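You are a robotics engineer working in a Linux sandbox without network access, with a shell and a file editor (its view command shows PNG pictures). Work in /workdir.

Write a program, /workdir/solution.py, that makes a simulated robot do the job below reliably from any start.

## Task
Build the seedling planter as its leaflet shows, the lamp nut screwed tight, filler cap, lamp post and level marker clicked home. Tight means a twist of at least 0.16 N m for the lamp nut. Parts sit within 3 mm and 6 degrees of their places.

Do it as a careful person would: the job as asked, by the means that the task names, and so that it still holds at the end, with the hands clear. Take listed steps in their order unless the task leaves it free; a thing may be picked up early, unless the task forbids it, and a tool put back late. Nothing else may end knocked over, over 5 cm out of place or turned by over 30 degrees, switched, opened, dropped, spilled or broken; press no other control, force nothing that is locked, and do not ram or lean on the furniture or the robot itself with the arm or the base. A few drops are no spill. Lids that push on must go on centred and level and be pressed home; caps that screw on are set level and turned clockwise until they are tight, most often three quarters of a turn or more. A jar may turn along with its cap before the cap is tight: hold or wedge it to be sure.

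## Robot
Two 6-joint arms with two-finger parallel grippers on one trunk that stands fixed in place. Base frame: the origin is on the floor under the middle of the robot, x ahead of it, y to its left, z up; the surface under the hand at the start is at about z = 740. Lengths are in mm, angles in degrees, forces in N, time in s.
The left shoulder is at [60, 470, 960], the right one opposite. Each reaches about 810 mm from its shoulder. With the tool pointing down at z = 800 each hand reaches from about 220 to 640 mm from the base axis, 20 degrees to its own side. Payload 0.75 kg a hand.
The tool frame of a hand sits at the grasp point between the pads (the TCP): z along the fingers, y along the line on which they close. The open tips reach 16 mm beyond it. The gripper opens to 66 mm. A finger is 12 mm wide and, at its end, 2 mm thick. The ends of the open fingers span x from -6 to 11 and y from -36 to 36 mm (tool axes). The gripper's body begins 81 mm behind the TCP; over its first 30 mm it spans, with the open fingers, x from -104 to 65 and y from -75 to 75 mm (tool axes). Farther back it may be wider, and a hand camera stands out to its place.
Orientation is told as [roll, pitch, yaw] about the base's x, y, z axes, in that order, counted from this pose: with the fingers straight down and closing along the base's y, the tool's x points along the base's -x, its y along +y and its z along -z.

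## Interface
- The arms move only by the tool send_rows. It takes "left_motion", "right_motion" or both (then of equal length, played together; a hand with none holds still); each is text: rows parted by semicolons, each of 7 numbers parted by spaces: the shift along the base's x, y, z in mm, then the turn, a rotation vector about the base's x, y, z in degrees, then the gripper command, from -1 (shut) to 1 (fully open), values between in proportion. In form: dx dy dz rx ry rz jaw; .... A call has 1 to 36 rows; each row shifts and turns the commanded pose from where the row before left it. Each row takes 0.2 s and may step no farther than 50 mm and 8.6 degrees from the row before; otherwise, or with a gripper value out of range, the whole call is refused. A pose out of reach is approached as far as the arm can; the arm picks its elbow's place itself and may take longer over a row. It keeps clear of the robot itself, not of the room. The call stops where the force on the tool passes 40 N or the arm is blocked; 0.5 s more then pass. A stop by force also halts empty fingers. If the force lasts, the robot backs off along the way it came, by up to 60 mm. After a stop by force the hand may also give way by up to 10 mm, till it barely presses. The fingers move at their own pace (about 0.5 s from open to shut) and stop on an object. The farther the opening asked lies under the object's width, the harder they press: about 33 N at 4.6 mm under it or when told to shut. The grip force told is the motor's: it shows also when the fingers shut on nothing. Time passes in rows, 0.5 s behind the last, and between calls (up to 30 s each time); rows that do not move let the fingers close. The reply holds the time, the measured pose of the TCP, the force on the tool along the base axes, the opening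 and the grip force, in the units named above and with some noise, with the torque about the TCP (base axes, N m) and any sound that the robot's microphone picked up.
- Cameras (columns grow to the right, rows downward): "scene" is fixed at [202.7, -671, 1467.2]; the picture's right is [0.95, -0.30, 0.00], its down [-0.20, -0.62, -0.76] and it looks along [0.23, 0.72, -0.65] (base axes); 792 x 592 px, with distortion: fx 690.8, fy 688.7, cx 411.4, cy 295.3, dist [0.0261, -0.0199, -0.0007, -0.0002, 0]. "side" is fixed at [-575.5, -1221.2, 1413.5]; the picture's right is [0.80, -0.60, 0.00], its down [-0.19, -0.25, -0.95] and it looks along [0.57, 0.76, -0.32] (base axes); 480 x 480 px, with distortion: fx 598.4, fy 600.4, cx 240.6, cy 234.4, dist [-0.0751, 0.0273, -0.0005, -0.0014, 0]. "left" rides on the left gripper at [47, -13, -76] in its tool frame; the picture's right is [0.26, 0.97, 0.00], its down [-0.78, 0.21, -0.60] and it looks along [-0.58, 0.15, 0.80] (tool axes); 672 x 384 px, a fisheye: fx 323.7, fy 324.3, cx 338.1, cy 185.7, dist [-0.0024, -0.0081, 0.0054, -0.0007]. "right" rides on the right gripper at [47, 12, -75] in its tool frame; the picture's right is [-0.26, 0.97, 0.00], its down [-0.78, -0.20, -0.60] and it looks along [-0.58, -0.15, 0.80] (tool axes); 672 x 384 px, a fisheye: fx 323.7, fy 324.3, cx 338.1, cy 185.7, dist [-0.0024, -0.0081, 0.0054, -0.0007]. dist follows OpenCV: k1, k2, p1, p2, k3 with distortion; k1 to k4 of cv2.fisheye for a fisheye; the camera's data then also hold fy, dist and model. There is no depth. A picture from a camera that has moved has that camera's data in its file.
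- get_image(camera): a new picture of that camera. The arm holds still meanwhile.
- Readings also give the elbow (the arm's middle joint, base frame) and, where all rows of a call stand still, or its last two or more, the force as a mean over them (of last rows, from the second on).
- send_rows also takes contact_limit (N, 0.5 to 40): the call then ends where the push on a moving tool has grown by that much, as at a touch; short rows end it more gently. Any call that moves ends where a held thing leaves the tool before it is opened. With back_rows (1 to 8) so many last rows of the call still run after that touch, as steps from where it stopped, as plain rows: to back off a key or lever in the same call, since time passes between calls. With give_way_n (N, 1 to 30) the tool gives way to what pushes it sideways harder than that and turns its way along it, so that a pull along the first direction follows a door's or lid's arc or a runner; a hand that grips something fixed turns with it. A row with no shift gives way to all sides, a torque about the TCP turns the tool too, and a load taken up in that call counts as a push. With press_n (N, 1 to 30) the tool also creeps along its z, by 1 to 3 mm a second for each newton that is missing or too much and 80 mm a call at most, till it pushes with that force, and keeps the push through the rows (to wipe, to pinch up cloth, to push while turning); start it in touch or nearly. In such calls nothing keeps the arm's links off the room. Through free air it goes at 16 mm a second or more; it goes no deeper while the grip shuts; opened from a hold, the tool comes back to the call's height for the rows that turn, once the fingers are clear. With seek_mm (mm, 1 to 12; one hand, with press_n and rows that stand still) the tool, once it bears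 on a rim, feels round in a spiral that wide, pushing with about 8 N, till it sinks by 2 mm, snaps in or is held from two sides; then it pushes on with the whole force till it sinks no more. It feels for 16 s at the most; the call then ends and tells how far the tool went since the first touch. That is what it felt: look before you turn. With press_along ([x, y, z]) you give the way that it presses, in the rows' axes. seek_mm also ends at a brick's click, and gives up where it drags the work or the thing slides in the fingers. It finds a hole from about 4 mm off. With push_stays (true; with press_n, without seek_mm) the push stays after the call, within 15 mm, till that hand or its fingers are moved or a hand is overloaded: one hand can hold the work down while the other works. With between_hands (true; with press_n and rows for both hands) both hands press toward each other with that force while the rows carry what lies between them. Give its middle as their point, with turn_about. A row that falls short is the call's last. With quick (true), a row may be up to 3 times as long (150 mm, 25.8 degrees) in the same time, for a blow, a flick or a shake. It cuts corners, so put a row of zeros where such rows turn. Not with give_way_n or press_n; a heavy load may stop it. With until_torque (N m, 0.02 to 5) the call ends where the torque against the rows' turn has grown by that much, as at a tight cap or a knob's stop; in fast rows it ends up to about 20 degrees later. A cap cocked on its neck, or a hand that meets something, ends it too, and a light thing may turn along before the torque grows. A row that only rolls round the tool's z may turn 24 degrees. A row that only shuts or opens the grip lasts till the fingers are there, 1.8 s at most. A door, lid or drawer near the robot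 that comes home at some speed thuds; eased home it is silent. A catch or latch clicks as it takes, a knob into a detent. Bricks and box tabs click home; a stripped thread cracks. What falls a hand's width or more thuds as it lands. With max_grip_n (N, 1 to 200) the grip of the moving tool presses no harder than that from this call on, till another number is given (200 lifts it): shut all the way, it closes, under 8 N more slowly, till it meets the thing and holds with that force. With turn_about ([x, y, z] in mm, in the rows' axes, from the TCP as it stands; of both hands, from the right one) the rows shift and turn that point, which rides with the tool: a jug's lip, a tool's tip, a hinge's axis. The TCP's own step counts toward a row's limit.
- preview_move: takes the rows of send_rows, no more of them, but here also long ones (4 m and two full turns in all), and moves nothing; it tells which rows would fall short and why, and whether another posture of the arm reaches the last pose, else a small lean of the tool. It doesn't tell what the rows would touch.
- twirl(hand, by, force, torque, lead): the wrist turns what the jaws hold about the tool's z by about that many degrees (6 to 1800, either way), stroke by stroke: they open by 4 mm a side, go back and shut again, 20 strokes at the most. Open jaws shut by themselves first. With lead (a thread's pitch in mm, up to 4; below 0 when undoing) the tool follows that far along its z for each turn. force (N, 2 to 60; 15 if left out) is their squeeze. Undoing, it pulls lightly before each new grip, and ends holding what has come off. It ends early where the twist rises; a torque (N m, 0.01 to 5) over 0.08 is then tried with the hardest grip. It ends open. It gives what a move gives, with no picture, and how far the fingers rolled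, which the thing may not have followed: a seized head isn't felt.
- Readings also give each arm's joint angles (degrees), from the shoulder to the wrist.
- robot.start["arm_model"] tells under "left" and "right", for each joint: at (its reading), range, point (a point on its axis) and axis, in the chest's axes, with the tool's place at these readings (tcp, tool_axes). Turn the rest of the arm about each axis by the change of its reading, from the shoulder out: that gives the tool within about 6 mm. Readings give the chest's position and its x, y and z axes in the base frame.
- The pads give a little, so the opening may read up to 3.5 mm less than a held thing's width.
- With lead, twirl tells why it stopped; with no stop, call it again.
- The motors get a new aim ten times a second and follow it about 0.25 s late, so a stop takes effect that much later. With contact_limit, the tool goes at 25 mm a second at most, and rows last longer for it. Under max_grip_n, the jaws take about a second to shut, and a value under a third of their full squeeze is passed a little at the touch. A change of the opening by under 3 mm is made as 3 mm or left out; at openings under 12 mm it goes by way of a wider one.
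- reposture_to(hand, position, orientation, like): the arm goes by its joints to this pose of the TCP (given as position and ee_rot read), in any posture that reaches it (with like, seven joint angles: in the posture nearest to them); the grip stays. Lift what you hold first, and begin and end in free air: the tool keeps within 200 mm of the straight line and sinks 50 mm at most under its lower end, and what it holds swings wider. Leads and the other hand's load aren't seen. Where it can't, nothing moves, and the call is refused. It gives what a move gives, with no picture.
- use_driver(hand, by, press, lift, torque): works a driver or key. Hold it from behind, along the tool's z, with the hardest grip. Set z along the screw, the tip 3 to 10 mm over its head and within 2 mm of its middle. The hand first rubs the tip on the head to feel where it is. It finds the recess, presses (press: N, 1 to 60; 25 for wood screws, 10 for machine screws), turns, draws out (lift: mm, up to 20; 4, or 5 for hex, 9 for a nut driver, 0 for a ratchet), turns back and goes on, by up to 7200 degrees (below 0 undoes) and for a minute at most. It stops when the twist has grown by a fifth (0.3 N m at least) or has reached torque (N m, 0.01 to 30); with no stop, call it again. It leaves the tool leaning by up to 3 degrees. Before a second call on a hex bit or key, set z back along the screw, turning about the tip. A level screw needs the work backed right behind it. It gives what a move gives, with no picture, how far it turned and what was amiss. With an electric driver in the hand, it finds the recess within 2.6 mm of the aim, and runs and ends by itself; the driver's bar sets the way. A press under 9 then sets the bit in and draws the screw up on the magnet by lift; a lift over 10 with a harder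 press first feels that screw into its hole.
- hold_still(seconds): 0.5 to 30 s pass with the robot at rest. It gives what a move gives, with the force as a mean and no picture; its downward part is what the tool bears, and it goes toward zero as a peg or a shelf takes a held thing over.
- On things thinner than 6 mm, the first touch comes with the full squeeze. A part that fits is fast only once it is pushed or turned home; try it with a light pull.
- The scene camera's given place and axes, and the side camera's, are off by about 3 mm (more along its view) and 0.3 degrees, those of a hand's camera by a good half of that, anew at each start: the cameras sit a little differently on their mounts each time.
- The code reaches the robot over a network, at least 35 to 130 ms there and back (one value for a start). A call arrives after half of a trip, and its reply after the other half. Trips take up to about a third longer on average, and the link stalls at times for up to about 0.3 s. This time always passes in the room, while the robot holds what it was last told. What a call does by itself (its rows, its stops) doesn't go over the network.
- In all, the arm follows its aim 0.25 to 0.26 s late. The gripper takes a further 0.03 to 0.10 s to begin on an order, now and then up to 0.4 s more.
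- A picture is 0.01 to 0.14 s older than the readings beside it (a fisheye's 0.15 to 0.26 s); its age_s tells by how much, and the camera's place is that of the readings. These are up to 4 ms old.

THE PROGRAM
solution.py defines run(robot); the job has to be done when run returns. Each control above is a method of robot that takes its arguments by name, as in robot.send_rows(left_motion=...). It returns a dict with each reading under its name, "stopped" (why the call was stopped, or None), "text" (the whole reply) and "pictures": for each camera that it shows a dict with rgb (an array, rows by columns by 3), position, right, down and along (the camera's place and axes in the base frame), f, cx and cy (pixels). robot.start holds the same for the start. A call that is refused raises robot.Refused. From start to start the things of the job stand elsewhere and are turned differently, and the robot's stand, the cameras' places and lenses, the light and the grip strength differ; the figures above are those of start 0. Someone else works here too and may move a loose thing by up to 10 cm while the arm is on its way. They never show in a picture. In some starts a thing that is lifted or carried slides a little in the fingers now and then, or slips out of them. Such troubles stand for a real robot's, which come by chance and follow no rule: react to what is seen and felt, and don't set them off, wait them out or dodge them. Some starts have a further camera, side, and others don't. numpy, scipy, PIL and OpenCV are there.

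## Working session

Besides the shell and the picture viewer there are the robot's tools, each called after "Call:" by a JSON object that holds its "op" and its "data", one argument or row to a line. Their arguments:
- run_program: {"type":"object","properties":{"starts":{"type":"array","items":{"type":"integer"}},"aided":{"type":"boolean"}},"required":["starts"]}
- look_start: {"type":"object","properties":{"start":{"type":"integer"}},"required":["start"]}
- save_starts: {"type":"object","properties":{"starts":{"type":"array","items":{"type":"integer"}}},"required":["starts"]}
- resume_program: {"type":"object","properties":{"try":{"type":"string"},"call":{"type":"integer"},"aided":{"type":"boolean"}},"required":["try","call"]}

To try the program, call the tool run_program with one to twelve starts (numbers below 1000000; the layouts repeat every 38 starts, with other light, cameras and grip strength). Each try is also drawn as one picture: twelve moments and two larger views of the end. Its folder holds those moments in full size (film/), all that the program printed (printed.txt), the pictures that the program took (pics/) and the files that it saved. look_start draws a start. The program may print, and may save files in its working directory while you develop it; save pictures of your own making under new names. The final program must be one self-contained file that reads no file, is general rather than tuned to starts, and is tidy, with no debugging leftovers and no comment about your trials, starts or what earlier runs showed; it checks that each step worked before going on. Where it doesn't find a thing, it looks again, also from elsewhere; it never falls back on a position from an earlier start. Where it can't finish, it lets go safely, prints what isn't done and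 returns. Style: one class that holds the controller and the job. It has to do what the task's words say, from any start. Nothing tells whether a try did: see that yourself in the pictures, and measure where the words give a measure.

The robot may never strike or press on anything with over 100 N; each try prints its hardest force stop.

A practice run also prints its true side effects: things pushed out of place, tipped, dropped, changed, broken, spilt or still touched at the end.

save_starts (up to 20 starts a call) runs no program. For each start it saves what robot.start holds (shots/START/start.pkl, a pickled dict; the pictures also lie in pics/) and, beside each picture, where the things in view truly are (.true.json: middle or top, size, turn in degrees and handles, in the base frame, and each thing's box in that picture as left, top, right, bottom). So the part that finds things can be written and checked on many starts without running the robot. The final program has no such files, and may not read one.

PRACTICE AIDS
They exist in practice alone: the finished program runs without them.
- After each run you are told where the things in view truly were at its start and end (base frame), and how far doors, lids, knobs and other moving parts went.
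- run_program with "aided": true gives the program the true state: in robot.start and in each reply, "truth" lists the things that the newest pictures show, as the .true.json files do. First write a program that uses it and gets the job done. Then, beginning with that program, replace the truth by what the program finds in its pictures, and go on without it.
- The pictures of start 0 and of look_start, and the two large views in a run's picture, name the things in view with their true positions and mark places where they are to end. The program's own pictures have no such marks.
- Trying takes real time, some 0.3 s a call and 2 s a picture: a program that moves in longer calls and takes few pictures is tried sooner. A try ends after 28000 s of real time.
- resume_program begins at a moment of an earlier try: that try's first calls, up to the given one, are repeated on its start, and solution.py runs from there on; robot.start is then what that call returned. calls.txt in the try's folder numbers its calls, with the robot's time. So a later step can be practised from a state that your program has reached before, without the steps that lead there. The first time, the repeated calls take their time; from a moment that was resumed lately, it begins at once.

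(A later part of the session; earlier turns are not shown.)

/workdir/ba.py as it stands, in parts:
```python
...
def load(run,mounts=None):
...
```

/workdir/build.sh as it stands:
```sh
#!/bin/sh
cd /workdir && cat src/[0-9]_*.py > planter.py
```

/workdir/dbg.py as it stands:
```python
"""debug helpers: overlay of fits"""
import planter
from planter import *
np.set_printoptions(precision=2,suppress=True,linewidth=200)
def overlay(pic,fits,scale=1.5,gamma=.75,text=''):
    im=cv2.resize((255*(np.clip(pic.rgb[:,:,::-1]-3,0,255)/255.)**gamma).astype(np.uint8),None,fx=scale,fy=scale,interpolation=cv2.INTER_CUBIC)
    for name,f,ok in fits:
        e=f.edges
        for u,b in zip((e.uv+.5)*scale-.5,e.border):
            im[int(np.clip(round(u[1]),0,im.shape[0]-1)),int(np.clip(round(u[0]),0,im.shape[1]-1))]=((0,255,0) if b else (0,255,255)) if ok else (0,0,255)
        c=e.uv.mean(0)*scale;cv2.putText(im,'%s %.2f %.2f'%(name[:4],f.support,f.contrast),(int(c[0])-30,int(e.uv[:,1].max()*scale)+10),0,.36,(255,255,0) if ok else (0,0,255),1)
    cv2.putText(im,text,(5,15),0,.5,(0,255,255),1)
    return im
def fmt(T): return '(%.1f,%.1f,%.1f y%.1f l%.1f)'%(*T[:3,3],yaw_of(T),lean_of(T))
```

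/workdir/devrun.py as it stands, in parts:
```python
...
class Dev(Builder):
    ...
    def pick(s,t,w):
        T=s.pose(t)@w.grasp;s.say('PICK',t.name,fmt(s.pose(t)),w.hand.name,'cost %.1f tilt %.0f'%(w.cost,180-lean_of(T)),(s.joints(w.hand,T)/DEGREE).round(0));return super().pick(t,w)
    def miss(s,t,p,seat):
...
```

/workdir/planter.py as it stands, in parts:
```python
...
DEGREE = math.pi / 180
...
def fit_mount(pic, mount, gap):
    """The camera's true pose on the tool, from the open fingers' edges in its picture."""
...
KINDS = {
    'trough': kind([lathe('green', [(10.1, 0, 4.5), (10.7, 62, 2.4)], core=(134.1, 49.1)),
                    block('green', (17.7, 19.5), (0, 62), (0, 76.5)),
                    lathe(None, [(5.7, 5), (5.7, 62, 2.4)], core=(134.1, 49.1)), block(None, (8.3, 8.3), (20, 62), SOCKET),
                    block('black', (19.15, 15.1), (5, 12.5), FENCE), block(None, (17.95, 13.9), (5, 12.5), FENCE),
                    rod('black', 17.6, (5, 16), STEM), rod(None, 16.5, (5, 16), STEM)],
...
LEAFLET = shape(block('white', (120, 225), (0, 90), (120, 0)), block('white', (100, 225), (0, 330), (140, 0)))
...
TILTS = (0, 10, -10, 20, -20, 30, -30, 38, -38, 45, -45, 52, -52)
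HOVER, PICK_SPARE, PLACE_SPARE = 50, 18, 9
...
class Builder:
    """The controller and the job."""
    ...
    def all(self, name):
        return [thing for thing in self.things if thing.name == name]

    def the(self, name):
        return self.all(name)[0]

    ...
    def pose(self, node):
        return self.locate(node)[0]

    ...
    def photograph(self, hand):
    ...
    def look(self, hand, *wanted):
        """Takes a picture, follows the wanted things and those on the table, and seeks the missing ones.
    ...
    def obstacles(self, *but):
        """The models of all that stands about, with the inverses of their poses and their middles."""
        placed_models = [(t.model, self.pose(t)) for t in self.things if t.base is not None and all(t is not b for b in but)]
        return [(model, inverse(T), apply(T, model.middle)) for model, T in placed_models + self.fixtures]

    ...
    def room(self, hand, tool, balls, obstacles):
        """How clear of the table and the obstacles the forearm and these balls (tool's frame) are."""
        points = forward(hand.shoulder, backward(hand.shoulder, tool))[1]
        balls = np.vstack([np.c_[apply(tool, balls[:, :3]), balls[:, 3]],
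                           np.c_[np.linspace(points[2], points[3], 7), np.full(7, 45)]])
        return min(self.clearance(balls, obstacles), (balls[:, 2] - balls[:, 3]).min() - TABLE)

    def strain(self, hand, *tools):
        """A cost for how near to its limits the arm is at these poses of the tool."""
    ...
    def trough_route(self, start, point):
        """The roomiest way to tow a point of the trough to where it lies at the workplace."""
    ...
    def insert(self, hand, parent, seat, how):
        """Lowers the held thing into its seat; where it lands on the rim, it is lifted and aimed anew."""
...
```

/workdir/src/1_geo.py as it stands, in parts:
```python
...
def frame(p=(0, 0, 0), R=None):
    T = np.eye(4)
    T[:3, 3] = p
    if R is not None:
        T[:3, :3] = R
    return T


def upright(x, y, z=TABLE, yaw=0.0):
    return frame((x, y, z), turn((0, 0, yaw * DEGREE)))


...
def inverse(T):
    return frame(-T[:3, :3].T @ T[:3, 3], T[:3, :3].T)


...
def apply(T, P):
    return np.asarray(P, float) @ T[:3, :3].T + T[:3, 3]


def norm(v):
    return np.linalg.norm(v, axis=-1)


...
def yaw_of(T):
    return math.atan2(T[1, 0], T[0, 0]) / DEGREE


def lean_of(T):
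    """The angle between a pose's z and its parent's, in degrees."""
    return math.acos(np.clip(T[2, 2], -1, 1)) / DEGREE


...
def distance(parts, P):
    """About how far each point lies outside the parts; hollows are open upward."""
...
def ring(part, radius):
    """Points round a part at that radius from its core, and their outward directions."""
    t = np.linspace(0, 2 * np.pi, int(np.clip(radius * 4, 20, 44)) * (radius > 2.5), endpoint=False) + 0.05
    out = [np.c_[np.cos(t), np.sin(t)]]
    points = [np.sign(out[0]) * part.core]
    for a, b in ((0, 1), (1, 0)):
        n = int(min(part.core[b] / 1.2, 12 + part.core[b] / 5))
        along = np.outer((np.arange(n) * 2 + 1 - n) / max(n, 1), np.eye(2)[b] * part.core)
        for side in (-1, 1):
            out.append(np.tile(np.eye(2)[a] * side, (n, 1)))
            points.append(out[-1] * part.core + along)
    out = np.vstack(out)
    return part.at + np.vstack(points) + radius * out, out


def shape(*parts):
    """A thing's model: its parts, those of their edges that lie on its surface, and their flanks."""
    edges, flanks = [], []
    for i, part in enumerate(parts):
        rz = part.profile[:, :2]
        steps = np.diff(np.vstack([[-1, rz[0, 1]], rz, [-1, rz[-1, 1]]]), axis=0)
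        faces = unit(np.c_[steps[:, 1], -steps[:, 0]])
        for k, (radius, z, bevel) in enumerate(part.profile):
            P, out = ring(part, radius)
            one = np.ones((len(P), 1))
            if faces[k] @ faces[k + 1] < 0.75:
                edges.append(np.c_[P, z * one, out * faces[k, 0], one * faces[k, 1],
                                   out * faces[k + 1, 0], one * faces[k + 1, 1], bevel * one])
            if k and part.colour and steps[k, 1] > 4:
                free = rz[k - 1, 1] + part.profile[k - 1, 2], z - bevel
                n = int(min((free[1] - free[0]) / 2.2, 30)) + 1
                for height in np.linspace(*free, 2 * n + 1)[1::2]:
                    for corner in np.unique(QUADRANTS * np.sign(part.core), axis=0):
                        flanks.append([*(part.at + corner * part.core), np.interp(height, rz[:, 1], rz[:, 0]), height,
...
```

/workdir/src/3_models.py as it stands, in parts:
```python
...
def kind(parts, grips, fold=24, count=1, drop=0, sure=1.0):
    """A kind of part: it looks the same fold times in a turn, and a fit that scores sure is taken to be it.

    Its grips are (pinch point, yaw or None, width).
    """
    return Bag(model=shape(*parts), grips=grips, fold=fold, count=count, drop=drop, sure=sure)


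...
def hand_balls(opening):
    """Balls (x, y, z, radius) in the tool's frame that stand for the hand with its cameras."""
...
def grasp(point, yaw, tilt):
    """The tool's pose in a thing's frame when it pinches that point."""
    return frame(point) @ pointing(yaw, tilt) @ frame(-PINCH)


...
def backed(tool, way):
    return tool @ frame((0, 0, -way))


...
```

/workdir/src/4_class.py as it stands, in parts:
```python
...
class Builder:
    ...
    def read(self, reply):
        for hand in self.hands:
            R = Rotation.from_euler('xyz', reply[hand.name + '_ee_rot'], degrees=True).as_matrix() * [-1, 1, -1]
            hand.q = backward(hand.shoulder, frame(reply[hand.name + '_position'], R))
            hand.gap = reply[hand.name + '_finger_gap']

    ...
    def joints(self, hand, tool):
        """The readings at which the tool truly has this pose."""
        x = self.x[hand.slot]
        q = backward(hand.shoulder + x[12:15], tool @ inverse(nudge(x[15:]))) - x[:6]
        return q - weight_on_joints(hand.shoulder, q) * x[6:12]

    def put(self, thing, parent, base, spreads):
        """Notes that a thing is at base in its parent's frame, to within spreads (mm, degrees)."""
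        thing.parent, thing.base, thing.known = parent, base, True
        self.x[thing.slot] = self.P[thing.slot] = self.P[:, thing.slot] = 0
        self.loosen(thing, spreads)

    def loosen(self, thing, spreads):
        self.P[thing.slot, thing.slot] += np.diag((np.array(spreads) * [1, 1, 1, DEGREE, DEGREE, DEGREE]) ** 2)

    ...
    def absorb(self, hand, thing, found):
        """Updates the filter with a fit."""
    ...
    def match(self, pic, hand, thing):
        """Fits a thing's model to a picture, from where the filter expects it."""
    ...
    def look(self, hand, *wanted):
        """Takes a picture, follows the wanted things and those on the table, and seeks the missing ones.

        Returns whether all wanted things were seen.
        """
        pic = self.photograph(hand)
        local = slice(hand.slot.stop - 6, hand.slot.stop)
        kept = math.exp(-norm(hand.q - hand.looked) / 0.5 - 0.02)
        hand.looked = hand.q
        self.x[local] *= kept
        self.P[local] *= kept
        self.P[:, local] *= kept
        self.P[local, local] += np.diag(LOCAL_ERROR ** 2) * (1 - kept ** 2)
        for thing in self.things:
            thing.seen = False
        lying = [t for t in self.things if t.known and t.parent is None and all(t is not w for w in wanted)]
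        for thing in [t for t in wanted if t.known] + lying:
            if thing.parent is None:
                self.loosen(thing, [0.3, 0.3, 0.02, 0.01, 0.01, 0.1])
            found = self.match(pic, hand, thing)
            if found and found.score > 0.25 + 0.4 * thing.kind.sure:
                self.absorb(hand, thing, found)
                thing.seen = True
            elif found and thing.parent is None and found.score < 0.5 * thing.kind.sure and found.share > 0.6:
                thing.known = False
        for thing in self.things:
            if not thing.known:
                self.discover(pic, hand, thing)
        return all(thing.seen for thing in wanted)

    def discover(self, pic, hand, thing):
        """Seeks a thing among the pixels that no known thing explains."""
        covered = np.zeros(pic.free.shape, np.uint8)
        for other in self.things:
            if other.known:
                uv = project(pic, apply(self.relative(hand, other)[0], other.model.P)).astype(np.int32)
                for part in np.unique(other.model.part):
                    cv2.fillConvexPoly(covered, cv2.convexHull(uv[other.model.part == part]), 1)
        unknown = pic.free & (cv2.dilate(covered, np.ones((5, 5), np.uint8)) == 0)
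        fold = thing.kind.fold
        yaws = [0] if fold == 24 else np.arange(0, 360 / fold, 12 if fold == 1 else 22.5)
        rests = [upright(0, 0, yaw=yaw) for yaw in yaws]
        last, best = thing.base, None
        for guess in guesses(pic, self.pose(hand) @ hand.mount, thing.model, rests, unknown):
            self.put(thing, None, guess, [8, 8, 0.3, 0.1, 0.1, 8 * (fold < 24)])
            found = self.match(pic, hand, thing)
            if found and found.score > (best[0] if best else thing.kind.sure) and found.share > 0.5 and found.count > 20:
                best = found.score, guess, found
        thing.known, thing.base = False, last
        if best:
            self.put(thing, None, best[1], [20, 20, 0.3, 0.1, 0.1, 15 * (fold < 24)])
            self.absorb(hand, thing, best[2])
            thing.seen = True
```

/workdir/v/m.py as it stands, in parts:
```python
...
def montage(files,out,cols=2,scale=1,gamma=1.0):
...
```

Call:
{"op": "resume_program", "data": {
  "try": "009_start1",
  "call": 33,
  "aided": true
}}

```text
start 1: the program ran to its end; ended at 137 s after 40 calls; force stops 0; side effects: none; picture: runs/010_start1/film.png
truly, at the start (base frame, mm): planter trough middle [574.0, 36.0, 771.0], turned -99.0 degrees; water pump middle [397.0, 163.0, 765.0], turned -114.0 degrees; level float middle [413.0, 79.0, 782.0], turned -77.0 degrees; planter deck middle [548.0, 278.0, 757.0], turned 5.0 degrees; net pot middle [342.0, 301.0, 760.0], turned -106.0 degrees; seedling plug middle [372.0, 385.0, 770.0], turned -111.0 degrees; grow dome middle [338.0, -269.0, 760.0], turned -130.0 degrees; net pot middle [489.0, 405.0, 760.0], turned -110.0 degrees; seedling plug middle [528.0, 489.0, 770.0], turned -38.0 degrees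; grow dome middle [416.0, -371.0, 760.0], turned -126.0 degrees; net pot middle [596.0, 399.0, 760.0], turned -66.0 degrees; seedling plug middle [607.0, 509.0, 770.0], turned -2.0 degrees; grow dome middle [567.0, -377.0, 760.0], turned -73.0 degrees; net pot middle [777.0, 364.0, 760.0], turned -95.0 degrees; seedling plug middle [694.0, 472.0, 770.0], turned 53.0 degrees; grow dome middle [752.0, -351.0, 760.0], turned -87.0 degrees
truly, at the end (base frame, mm): planter trough middle [574.0, 36.0, 771.0], turned -99.0 degrees; water pump middle [397.0, 163.0, 765.0], turned -114.0 degrees; level float middle [287.0, 157.0, 782.0], turned -76.0 degrees; planter deck middle [548.0, 278.0, 757.0], turned 5.0 degrees; net pot middle [342.0, 301.0, 760.0], turned -106.0 degrees; seedling plug middle [372.0, 385.0, 770.0], turned -111.0 degrees; grow dome middle [338.0, -269.0, 760.0], turned -130.0 degrees; net pot middle [489.0, 405.0, 760.0], turned -110.0 degrees; seedling plug middle [528.0, 489.0, 770.0], turned -38.0 degrees; grow dome middle [416.0, -371.0, 760.0], turned -126.0 degrees; net pot middle [596.0, 399.0, 760.0], turned -66.0 degrees; seedling plug middle [607.0, 509.0, 770.0], turned -2.0 degrees; grow dome middle [567.0, -377.0, 760.0], turned -73.0 degrees; net pot middle [777.0, 364.0, 760.0], turned -95.0 degrees; seedling plug middle [694.0, 472.0, 770.0], turned 53.0 degrees; grow dome middle [752.0, -351.0, 760.0], turned -87.0 degrees
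0.1 -2.2  0. ] err [ 0.08 -0.14 -0.14  0.03 -0.11 -0.07] tcp [0.7 1.8 1.9] 
#66    drive r 1 mv [-0.1  0.5  0.1 -0.  -0.2  0.1] err [ 0.02  0.09  0.11  0.07 -0.14 -0.06] tcp [-0.6 -0.1 -1.3] 
#67  grip 0 gap 14.8 F 32.7
#68    drive r 3 mv [-0.  -2.4 -0.1  0.   2.5 -0. ] err [-0.03  0.22 -0.03 -0.05  0.17  0.04] tcp [-0.5 -1.  -1.8] C F[-1.4, -1.4, -7.7] gap 14.8
#69    drive r 10 mv [ 11.9 -23.5  46.3   0.2 -23.1  11.9] err [-0.1   0.32 -0.12  0.2   0.21 -0.27] tcp [-0.3 -0.8 -1.6] 
#70  look r !marker[] d=[-0.6 -1.  -0.5 -0.1  0.   0. ]
#71    drive r 4 mv [ 0.1  3.2 -0.  -0.1 -3.7  0.2] err [-0.09 -0.19  0.1   0.11  0.38 -0.13] tcp [-0.6 -1.3  0.8] C F[-2.4, -4.2, 13.3] gap 14.8
#72  grip 34 gap 33.8 F 0.1
#73    drive r 5 mv [-0.  -7.2 -0.5 -0.   7.7  0. ] err [ 0.09 -0.08  0.16 -0.37 -0.26  0.43] tcp [ 0.2 -0.2 -0. ] C F[-0.3, -2.5, -8.5] gap 33.8
Traceback (most recent call last):
  File "/workdir/devrun.py", line 74, in guard
    try: f()
         ~^^
  File "solution.py", line 6, in f
    b.fetch_trough();b.show();b.checkpoint('trough')
    ~~~~~~~~~~~~~~^^
  File "/workdir/planter.py", line 1274, in fetch_trough
    self.tow(*due[0])
    ~~~~~~~~^^^^^^^^^
  File "/workdir/planter.py", line 1251, in tow
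    raise Trouble('no way to tow the trough')
planter.Trouble: no way to tow the trough
#73 CHECKPOINT end t=137 real 114
trough(550.0,37.6,740.0 y-98.8 l0.1); deck(542.0,277.4,740.0 y4.7 l0.0); head(527.7,-289.6,740.2 y179.8 l0.0); post(679.5,-297.2,739.7 y-0.7 l0.2); pump(390.4,163.1,740.0 y66.0 l0.0); pot(336.4,300.7,740.0 y-0.0 l0.0); pot(590.8,398.4,739.8 y-0.0 l0.0); pot(483.5,405.4,740.1 y-0.0 l0.0); pot(771.5,362.7,739.6 y-0.0 l0.0); plug(366.9,385.3,739.9 y0.0 l0.0); plug(602.7,509.9,740.3 y-0.0 l0.0); plug(689.4,471.3,740.1 y-0.0 l0.0); plug(522.4,488.5,740.0 y-0.0 l0.0); dome(408.5,-373.9,739.9 y-0.0 l0.0); dome(744.8,-353.2,739.9 y0.0 l0.0); dome(559.4,-379.5,740.0 y-0.0 l0.0); dome(333.2,-273.1,740.1 y0.0 l0.0); float(280.0,153.9,740.0 y-0.1 l0.0); cap(280.7,-112.7,740.1 y14.9 l0.0); nut(391.4,-145.5,739.9 y-0.0 l0.0); marker(261.4,-187.4,740.0 y-0.1 l0.0)
left off [ 0.03 -0.02  0.19 -0.01  2.6   0.67] sag [ 0.    0.01 -0.03  0.    0.    0.  ] shift [ 4.41 -0.29  1.09] lag [-0.08 -0.16 -0.07 -0.59 -0.28 -0.3   0.11  1.26  0.5   0.13  0.23  0.17]
right off [ 0.08  0.22 -0.1  -0.86  2.08 -1.86] sag [ 0.    0.   -0.06  0.04 -0.14  0.  ] shift [-1.62  0.1   1.13] lag [-0.08 -0.14 -0.07 -0.53 -0.25 -0.3   0.1   0.99  0.31  0.1   0.13  0.13]
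```

```bash
cd /workdir && sed -i 's/if faces\[k\] @ faces\[k + 1\] < 0.75:/if faces[k] @ faces[k + 1] < 0.9:/; s/int(np.clip(radius \* 4, 20, 44))/int(np.clip(radius * 4.5, 20, 44))/' src/1_geo.py && ./build.sh && cat > v/poses.py <<'E'
"""true poses of all things per layout -> v/poses.pkl"""
import sys;sys.path.insert(0,'/workdir')
from dbg import *
import pickle
L=pickle.load(open('v/layouts.pkl','rb'))
NAME={'trough':'planter trough','pump':'water pump','float':'level float','deck':'planter deck','pot':'net pot','plug':'seedling plug','dome':'grow dome'}
class R:
    def __init__(s,st): s.start=st
    def get_image(s,camera): return {'pictures':{camera:s.start['pictures'][camera]}}
def true_pose(name,e):
    T=upright(*e['centre'][:2],yaw=e['yaw'] if KINDS[name].fold<24 else 0)
    return T@frame((0,-18.1,0)) if name=='trough' else T
if __name__=='__main__':
  out={}
  for k in range(38):
    b=Builder(R(pickle.load(open('shots/%d/start.pkl'%k,'rb'))));P={}
    for h in b.hands:
        h.mount=fit_mount(b.photograph(h),h.mount,h.gap);b.look(h);b.look(h)
    A=[];B=[]
    for n,N in NAME.items():
        P[n]=[true_pose(n,e) for e in L[k] if e['name']==N]
        for t in b.all(n):
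            if t.known:
                T=b.pose(t);c=min(P[n],key=lambda p:norm(p[:3,3]-T[:3,3]));A.append(T[:2,3]);B.append(c[:2,3])
    A,B=np.array(A),np.array(B);M=cv2.estimateAffinePartial2D(A,B,method=cv2.LMEDS)[0]
    for n in KINDS:
        if n not in P and b.the(n).known:
            T=b.pose(b.the(n));P[n]=[upright(*(M@np.r_[T[:2,3],1]),yaw=yaw_of(T))]
    out[k]=P;print(k,[len(P.get(n,[])) for n in KINDS],' '.join(n+str(P[n][0][:2,3].round()) for n in('head','post','cap','marker','nut') if n in P),flush=True)
  pickle.dump(out,open('v/poses.pkl','wb'))
E
python v/poses.py
```

```text
0 [1, 1, 1, 1, 1, 4, 4, 4, 1, 1, 1, 1] head[ 523. -194.] post[ 683. -194.] cap[447. 127.] marker[424.   1.] nut[ 444. -173.]
1 [1, 1, 1, 1, 1, 4, 4, 4, 1, 1, 1, 1] head[ 534. -290.] post[ 685. -297.] cap[407.  12.] marker[ 446. -120.] nut[ 399. -145.]
2 [1, 1, 1, 1, 1, 4, 4, 4, 1, 1, 1, 1] head[ 560. -254.] post[ 685. -295.] cap[418.   8.] marker[436. -92.] nut[ 478. -268.]
3 [1, 1, 1, 1, 1, 4, 4, 4, 1, 0, 1, 1] head[ 475. -254.] post[ 687. -294.] marker[409. -45.] nut[ 321. -237.]
4 [1, 1, 1, 1, 1, 4, 4, 4, 1, 1, 1, 1] head[ 507. -272.] post[ 684. -295.] cap[440.  51.] marker[ 463. -101.] nut[ 319. -159.]
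5 [1, 1, 1, 1, 1, 4, 4, 4, 1, 1, 1, 1] head[ 529. -262.] post[ 685. -297.] cap[413.  32.] marker[357.   3.] nut[ 419. -249.]
6 [1, 1, 1, 1, 1, 4, 4, 4, 1, 1, 1, 1] head[ 516. -279.] post[ 685. -295.] cap[433. -15.] marker[381.  -5.] nut[ 427. -130.]
7 [1, 1, 1, 0, 1, 4, 4, 4, 1, 1, 1, 1] head[ 494. -256.] cap[407.   3.] marker[400. -81.] nut[ 430. -212.]
8 [1, 1, 1, 1, 1, 4, 4, 4, 1, 1, 1, 1] head[ 536. -272.] post[ 685. -295.] cap[436.   7.] marker[368.  -1.] nut[ 312. -138.]
9 [1, 1, 1, 1, 1, 4, 4, 4, 1, 1, 1, 1] head[ 516. -285.] post[ 684. -295.] cap[434.  64.] marker[355. -31.] nut[ 552. -240.]
10 [1, 1, 1, 1, 1, 4, 4, 4, 1, 1, 1, 1] head[ 520. -264.] post[ 687. -296.] cap[481. 129.] marker[454.  27.] nut[ 361. -156.]
11 [1, 1, 1, 1, 1, 4, 4, 4, 1, 1, 1, 1] head[ 504. -237.] post[ 685. -296.] cap[398.  42.] marker[351.  71.] nut[ 490. -297.]
12 [1, 1, 1, 1, 1, 4, 4, 4, 1, 1, 1, 1] head[ 535. -278.] post[ 686. -296.] cap[436.  28.] marker[362. -37.] nut[ 440. -253.]
13 [1, 1, 1, 1, 1, 4, 4, 4, 1, 1, 1, 1] head[ 533. -294.] post[ 685. -295.] cap[425.  14.] marker[437. -85.] nut[ 353. -194.]
14 [1, 1, 1, 1, 1, 4, 4, 4, 1, 1, 1, 1] head[ 487. -274.] post[ 687. -296.] cap[437.  51.] marker[ 420. -103.] nut[ 324. -230.]
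15 [1, 1, 1, 1, 1, 4, 4, 4, 1, 1, 0, 1] head[ 509. -282.] post[ 687. -297.] cap[431. 130.] marker[ 422. -103.]
16 [1, 1, 1, 1, 1, 4, 4, 4, 1, 1, 1, 1] head[ 513. -288.] post[ 687. -297.] cap[421. -15.] marker[350.  -2.] nut[ 536. -221.]
17 [1, 1, 1, 1, 1, 4, 4, 4, 1, 1, 0, 1] head[ 535. -307.] post[ 686. -296.] cap[422.  54.] marker[ 484. -132.]
18 [1, 1, 1, 1, 1, 4, 4, 4, 1, 1, 1, 1] head[ 517. -301.] post[ 684. -294.] cap[444.  55.] marker[ 462. -104.] nut[ 327. -159.]
19 [1, 1, 1, 1, 1, 4, 4, 4, 1, 1, 1, 1] head[ 503. -296.] post[ 686. -297.] cap[447. -14.] marker[370.   5.] nut[613. 420.]
20 [1, 1, 1, 1, 1, 4, 4, 4, 1, 0, 1, 1] head[ 488. -276.] post[ 686. -295.] marker[365. -14.] nut[ 386. -223.]
21 [1, 1, 1, 1, 1, 4, 4, 4, 1, 0, 0, 1] head[ 518. -284.] post[ 686. -296.] marker[439. -71.]
22 [1, 1, 1, 1, 1, 4, 4, 4, 1, 1, 1, 1] head[ 495. -279.] post[ 687. -296.] cap[402.   1.] marker[438. -69.] nut[572. 426.]
23 [1, 1, 1, 1, 1, 4, 4, 4, 1, 1, 1, 1] head[ 531. -258.] post[ 685. -296.] cap[469.  26.] marker[442. -96.] nut[ 378. -174.]
24 [1, 1, 1, 1, 1, 4, 4, 4, 1, 1, 1, 1] head[ 511. -269.] post[ 685. -299.] cap[468.  36.] marker[356.  31.] nut[ 572. -282.]
25 [1, 1, 1, 1, 1, 4, 4, 4, 1, 1, 1, 1] head[ 517. -299.] post[ 687. -296.] cap[415.  -1.] marker[ 458. -129.] nut[ 409. -241.]
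26 [1, 1, 1, 1, 1, 4, 4, 4, 1, 1, 1, 1] head[ 570. -252.] post[ 687. -296.] cap[412.   7.] marker[367. -22.] nut[ 403. -284.]
27 [1, 1, 1, 1, 1, 4, 4, 4, 1, 1, 0, 1] head[ 508. -231.] post[ 687. -297.] cap[453. -24.] marker[343.  32.]
28 [1, 1, 1, 1, 1, 4, 4, 4, 1, 1, 1, 1] head[ 502. -284.] post[ 687. -295.] cap[406. 119.] marker[440. -67.] nut[ 428. -214.]
29 [1, 1, 1, 1, 1, 4, 4, 4, 1, 0, 1, 1] head[ 490. -284.] post[ 688. -301.] marker[462. -91.] nut[ 351. -148.]
30 [1, 1, 1, 1, 1, 4, 4, 4, 1, 1, 1, 1] head[ 498. -301.] post[ 685. -296.] cap[430.  51.] marker[394. -57.] nut[ 361. -237.]
31 [1, 1, 1, 1, 1, 4, 4, 4, 1, 1, 0, 1] head[ 515. -278.] post[ 685. -295.] cap[378.  32.] marker[454. -91.]
32 [1, 1, 1, 1, 1, 4, 4, 4, 1, 1, 1, 1] head[ 505. -299.] post[ 686. -294.] cap[427. -15.] marker[415. -71.] nut[ 348. -248.]
33 [1, 1, 1, 1, 1, 4, 4, 4, 1, 1, 1, 1] head[ 512. -277.] post[ 685. -294.] cap[394.  41.] marker[384. -57.] nut[ 384. -133.]
34 [1, 1, 1, 1, 1, 4, 4, 4, 1, 1, 0, 1] head[ 496. -281.] post[ 686. -296.] cap[401.  14.] marker[427. -89.]
35 [1, 1, 1, 1, 1, 4, 4, 4, 1, 1, 1, 1] head[ 511. -251.] post[ 634. -285.] cap[331.  22.] marker[433. -34.] nut[ 412. -262.]
36 [1, 1, 1, 1, 1, 4, 4, 4, 1, 1, 1, 1] head[ 511. -290.] post[ 685. -296.] cap[386.  28.] marker[426. -54.] nut[ 355. -226.]
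37 [1, 1, 1, 1, 1, 4, 4, 4, 1, 1, 1, 1] head[ 533. -309.] post[ 686. -295.] cap[435.  43.] marker[ 518. -156.] nut[ 329. -215.]
```

```bash
cd /workdir && python - <<'E'
s=open('src/4_class.py').read()
old=s[s.index("        lying = [t for t in self.things"):s.index("        for thing in self.things:\n            if not thing.known:\n                self.discover")]
new='''        lying = [t for t in self.things if t.known and t.parent is None and all(t is not w for w in wanted)]
        for k, thing in enumerate([t for t in wanted if t.known] + lying):
            if thing.parent is None:
                self.loosen(thing, [0.3, 0.3, 0.02, 0.01, 0.01, 0.1])
            found = self.match(pic, hand, thing)
            if found is None:
                continue
            plain_view = found.share > 0.8 and k >= len(wanted)
            if found.score > (thing.kind.sure - 0.15 if plain_view else 0.25 + 0.4 * thing.kind.sure):
                self.absorb(hand, thing, found)
                thing.seen = True
            elif thing.parent is None and (plain_view or found.score < 0.5 * thing.kind.sure and found.share > 0.5):
                thing.known = False
'''
s=s.replace(old,new)
s=s.replace("and found.share > 0.5 and found.count > 20:","and found.share > 0.6 and found.count > 20:")
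open('src/4_class.py','w').write(s)
E
./build.sh; cat > v/dry.py <<'E'
"""kinematic dry run: dry.py [-v] layouts..."""
import sys;sys.path.insert(0,'/workdir')
from dbg import *
import pickle,time,traceback
PO=pickle.load(open('/workdir/v/poses.pkl','rb'))
def layout(k):
    P=dict(PO[k]);P['post']=[upright(686,-296 if k else -194)]
    if 'nut' in P and P['nut'][0][1,3]>0: del P['nut']
    for n in('cap','nut'):
        j=k
        while n not in P:
            j=(j+1)%38;c=PO[j].get(n)
            if c and c[0][1,3]<200 and min(distance(KINDS[m].model.parts,apply(inverse(T),c[0][:3,3]+[0,0,9])[None])[0] for m in P for T in P[m])>45: P[n]=c
    return P
class R:
    def __init__(s,st): s.start=st
class Dry(Builder):
    def __init__(s,k,v):
        super().__init__(R(pickle.load(open('/workdir/shots/%d/start.pkl'%k,'rb'))));s.v=v;s.t=0;s.pics=0;s.notes=[];s.worst=99;s.parks=0
        for n,Ts in layout(k).items():
            for t,T in zip(s.all(n),Ts): s.put(t,None,T,[0]*6)
        s.floor=0;tr=s.pose(s.the('trough'));s.fixtures.append((LEAFLET,upright(max(tr[0,3]+110,705),tr[1,3])))
        for h,o in zip(s.hands,(2.5,2.5)): s.x[h.slot.start+4]=o*DEGREE
    def send(s,h,aims,**k): s.t+=.2*len(aims)+.6;return True
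    def drive(s,h,path,free=True,**k):
        s.t+=.2*len(path)+1;h.q=np.array(path[-1])
        if min(q[4] for q in path)<6*DEGREE or max(abs(q[5]) for q in path)>178*DEGREE: s.notes.append('LIMIT')
        return True
    def grip(s,h,o): h.opening=o;h.gap=max(o,getattr(s,'w',0)-1);s.t+=1.2
    def look(s,h,*w,**k):
        s.pics+=1
        for t in w: t.seen=True
        return True
    def push(s,h,*a): s.t+=3;return True
    def park(s,t,*a): s.parks+=1;return super().park(t,*a)
    def pick(s,t,w):
        s.w=w.width;T=s.pose(t)@w.grasp
        if s.v: print('PICK',t.name,fmt(s.pose(t)),w.hand.name,'cost %.1f tilt %.0f'%(w.cost,180-lean_of(T)),(s.joints(w.hand,T)/DEGREE).round(0))
        s.notes.append('%s%s%.0f/%.0f'%(t.name[:3],w.hand.name[0].upper(),w.cost,180-lean_of(T)));return super().pick(t,w)
    def let_go(s,h,o):
        if s.v: print('   drop',fmt(s.pose(h.held)),(h.q/DEGREE).round(0))
        return super().let_go(h,o)
def one(a):
    k,v=a;b=Dry(k,v);t=time.time()
    try: b.job()
    except Exception as e:
        b.notes.append('\n   FAIL '+(repr(e) if isinstance(e,Trouble) and not v else traceback.format_exc()))
    return '%d t=%d pics=%d cpu=%.0f %s'%(k,b.t,b.pics,time.time()-t,' '.join(b.notes))
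if __name__=='__main__':
    v='-v' in sys.argv;ks=[int(a) for a in sys.argv[1:] if a!='-v'] or range(38)
    import multiprocessing as mp
    for r in (map if v else mp.Pool(2).imap)(one,[(k,v) for k in ks]): print(r,flush=True)
E
cat > v/t9.py <<'E'
from v.dry import *
b=Dry(1,1);tr=b.the('trough');point,across,width=tr.kind.grips[0]
route=b.trough_route(b.pose(tr),point);print([fmt(T) for T in route[::4]+route[-1:]])
obs=b.obstacles(*[t for t in b.things if t.name in('trough','cap','marker','float')])
for hand,yaw,tilt in itertools.product(b.hands,(across,across+180),TILTS[:7]):
    g=grasp(point,yaw,tilt);tools=[backed(route[0]@g,HOVER)]+[T@g for T in route[::4]+route[-1:]]
    print(hand.name,yaw,tilt,np.array([b.strain(hand,t) for t in tools]),np.array([b.room(hand,t,hand_balls(25),obs) for t in tools]).round())
E
OMP_NUM_THREADS=1 python -m v.t9
```

```text
['(556.1,38.8,740.0 y-99.0 l0.0)', '(536.1,41.7,740.0 y-109.4 l0.0)', '(515.1,43.5,740.0 y-119.6 l0.0)', '(492.5,45.0,740.0 y-129.4 l0.0)', '(467.8,47.0,740.0 y-139.0 l0.0)', '(441.0,50.2,740.0 y-148.1 l0.0)', '(411.9,55.5,740.0 y-157.0 l0.0)', '(388.9,61.3,740.0 y-163.3 l0.0)']
left 90 0 [ inf  inf  inf  inf  inf 0.78 0.   0.   0.  ] [30. 30. 30. 30. 30. 30. 30. 22. -2.]
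left 90 10 [inf inf inf inf 1.2 0.  0.  0.  0. ] [30. 30. 30. 30. 30. 30. 30. 17. -4.]
left 90 -10 [ inf  inf  inf  inf  inf  inf 0.57 0.   0.  ] [30. 30. 30. 30. 30. 30. 30. 26.  1.]
left 90 20 [ inf  inf  inf  inf 0.02 0.01 0.   0.1  0.3 ] [30. 30. 30. 30. 30. 30. 30. 10. -6.]
left 90 -20 [ inf  inf  inf  inf  inf  inf  inf 0.29 0.  ] [30. 30. 30. 30. 30. 30. 30. 29.  3.]
left 90 30 [ inf  inf  inf 0.09 0.07 0.36 1.09  inf  inf] [ 30.  30.  30.  30.  30.  30.  27.   2. -12.]
left 90 -30 [ inf  inf  inf  inf  inf  inf  inf  inf 0.56] [25. 24. 30. 30. 30. 30. 30. 30.  2.]
left 270 0 [ inf  inf  inf  inf  inf 0.75  inf  inf  inf] [30. 30. 30. 30. 30. 30. 30. 21. -3.]
left 270 10 [inf inf inf inf inf inf inf inf inf] [30. 30. 30. 30. 30. 30. 30. 26.  1.]
left 270 -10 [ inf  inf  inf  inf 0.52 0.47  inf  inf  inf] [30. 30. 30. 30. 30. 30. 30. 14. -6.]
left 270 20 [inf inf inf inf inf inf inf inf inf] [30. 30. 30. 30. 30. 30. 30. 29.  4.]
left 270 -20 [ inf  inf  inf 1.39 0.05 0.29  inf  inf 0.86] [30. 30. 30. 30. 30. 30. 25.  7. -8.]
left 270 30 [inf inf inf inf inf inf inf inf inf] [30. 30. 30. 30. 30. 30. 30. 30.  3.]
left 270 -30 [ inf  inf  inf 0.09 0.08 0.5  1.77  inf  inf] [ 30.  30.  30.  30.  30.  25.   4.  -6. -12.]
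right 90 0 [ inf 1.55 0.   0.   0.   0.   0.   0.   0.  ] [30. 30. 30. 30. 30. 30. 30. 22. -2.]
right 90 10 [0.01 0.01 0.02 0.02 0.02 0.02 0.02 0.01 0.01] [30. 30. 30. 30. 30. 30. 30. 17. -4.]
right 90 -10 [ inf  inf 0.39 0.02 0.02 0.03 0.02 0.02 0.01] [30. 30. 30. 30. 30. 30. 30. 26.  1.]
right 90 20 [0.07 0.07 0.1  0.1  0.09 0.08 0.06 0.04 0.76] [30. 30. 30. 30. 30. 30. 30. 10. -6.]
right 90 -20 [ inf  inf  inf 0.07 0.09 0.11 0.12 0.11 0.09] [30. 30. 30. 30. 30. 30. 30. 29.  3.]
right 90 30 [0.21 0.22 0.25 0.23 0.19 0.15 0.15  inf  inf] [ 30.  30.  30.  30.  30.  30.  27.   2. -12.]
right 90 -30 [ inf  inf  inf 0.35 0.19 0.25 0.3  0.34 0.33] [25. 24. 30. 30. 30. 30. 30. 30.  2.]
right 270 0 [1.04 0.71 0.   0.   0.   0.   0.   0.   0.  ] [30. 30. 30. 30. 30. 30. 30. 21. -3.]
right 270 10 [ inf  inf 0.16 0.02 0.02 0.03 0.02 0.02 0.01] [30. 30. 30. 30. 30. 30. 30. 26.  1.]
right 270 -10 [0.01 0.01 0.02 0.02 0.02 0.02 0.02 0.01 0.01] [30. 30. 30. 30. 30. 30. 30. 14. -6.]
right 270 20 [ inf  inf  inf 0.07 0.09 0.11 0.12 0.1  0.08] [30. 30. 30. 30. 30. 30. 30. 29.  4.]
right 270 -20 [0.07 0.08 0.1  0.1  0.09 0.07 0.05 0.11  inf] [30. 30. 30. 30. 30. 30. 25.  7. -8.]
right 270 30 [ inf  inf  inf 0.23 0.2  0.25 0.3  0.32 0.31] [30. 30. 30. 30. 30. 30. 30. 30.  3.]
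right 270 -30 [0.22 0.23 0.25 0.23 0.19 0.15 0.28  inf  inf] [ 30.  30.  30.  30.  30.  25.   4.  -6. -12.]
```

```bash
cd /workdir && python - <<'E'
import cv2,json,numpy as np
from v.m import montage
out=[]
for f in('shots/3/pics/000_side','shots/3/pics/000_scene'):
    im=cv2.imread(f+'.png');j=json.load(open(f+'.json'));k=900/im.shape[0]
    im=(255*(cv2.resize(im,None,fx=k,fy=k,interpolation=cv2.INTER_CUBIC)/255.)**.6).astype(np.uint8)
    R=np.array([j['right'],j['down'],j['along']]);K=np.array([[j['f'],0,j['cx']],[0,j['fy'],j['cy']],[0,0,1]])
    for x,z,c in((210,835,(0,0,255)),(150,835,(0,255,0)),(100,835,(255,0,0)),(215,740,(0,255,255))):
        P=np.array([(x,y,z) for y in range(-600,601,50)],float);uv=cv2.projectPoints((P-j['position'])@R.T,np.zeros(3),np.zeros(3),K,np.array(j['dist']))[0][:,0]*k
        for u in uv: cv2.circle(im,(int(u[0]),int(u[1])),2,c,-1)
    out.append(im[:,:900])
montage(out,'v/a.png',2)
E
```

```text
(no output)
```

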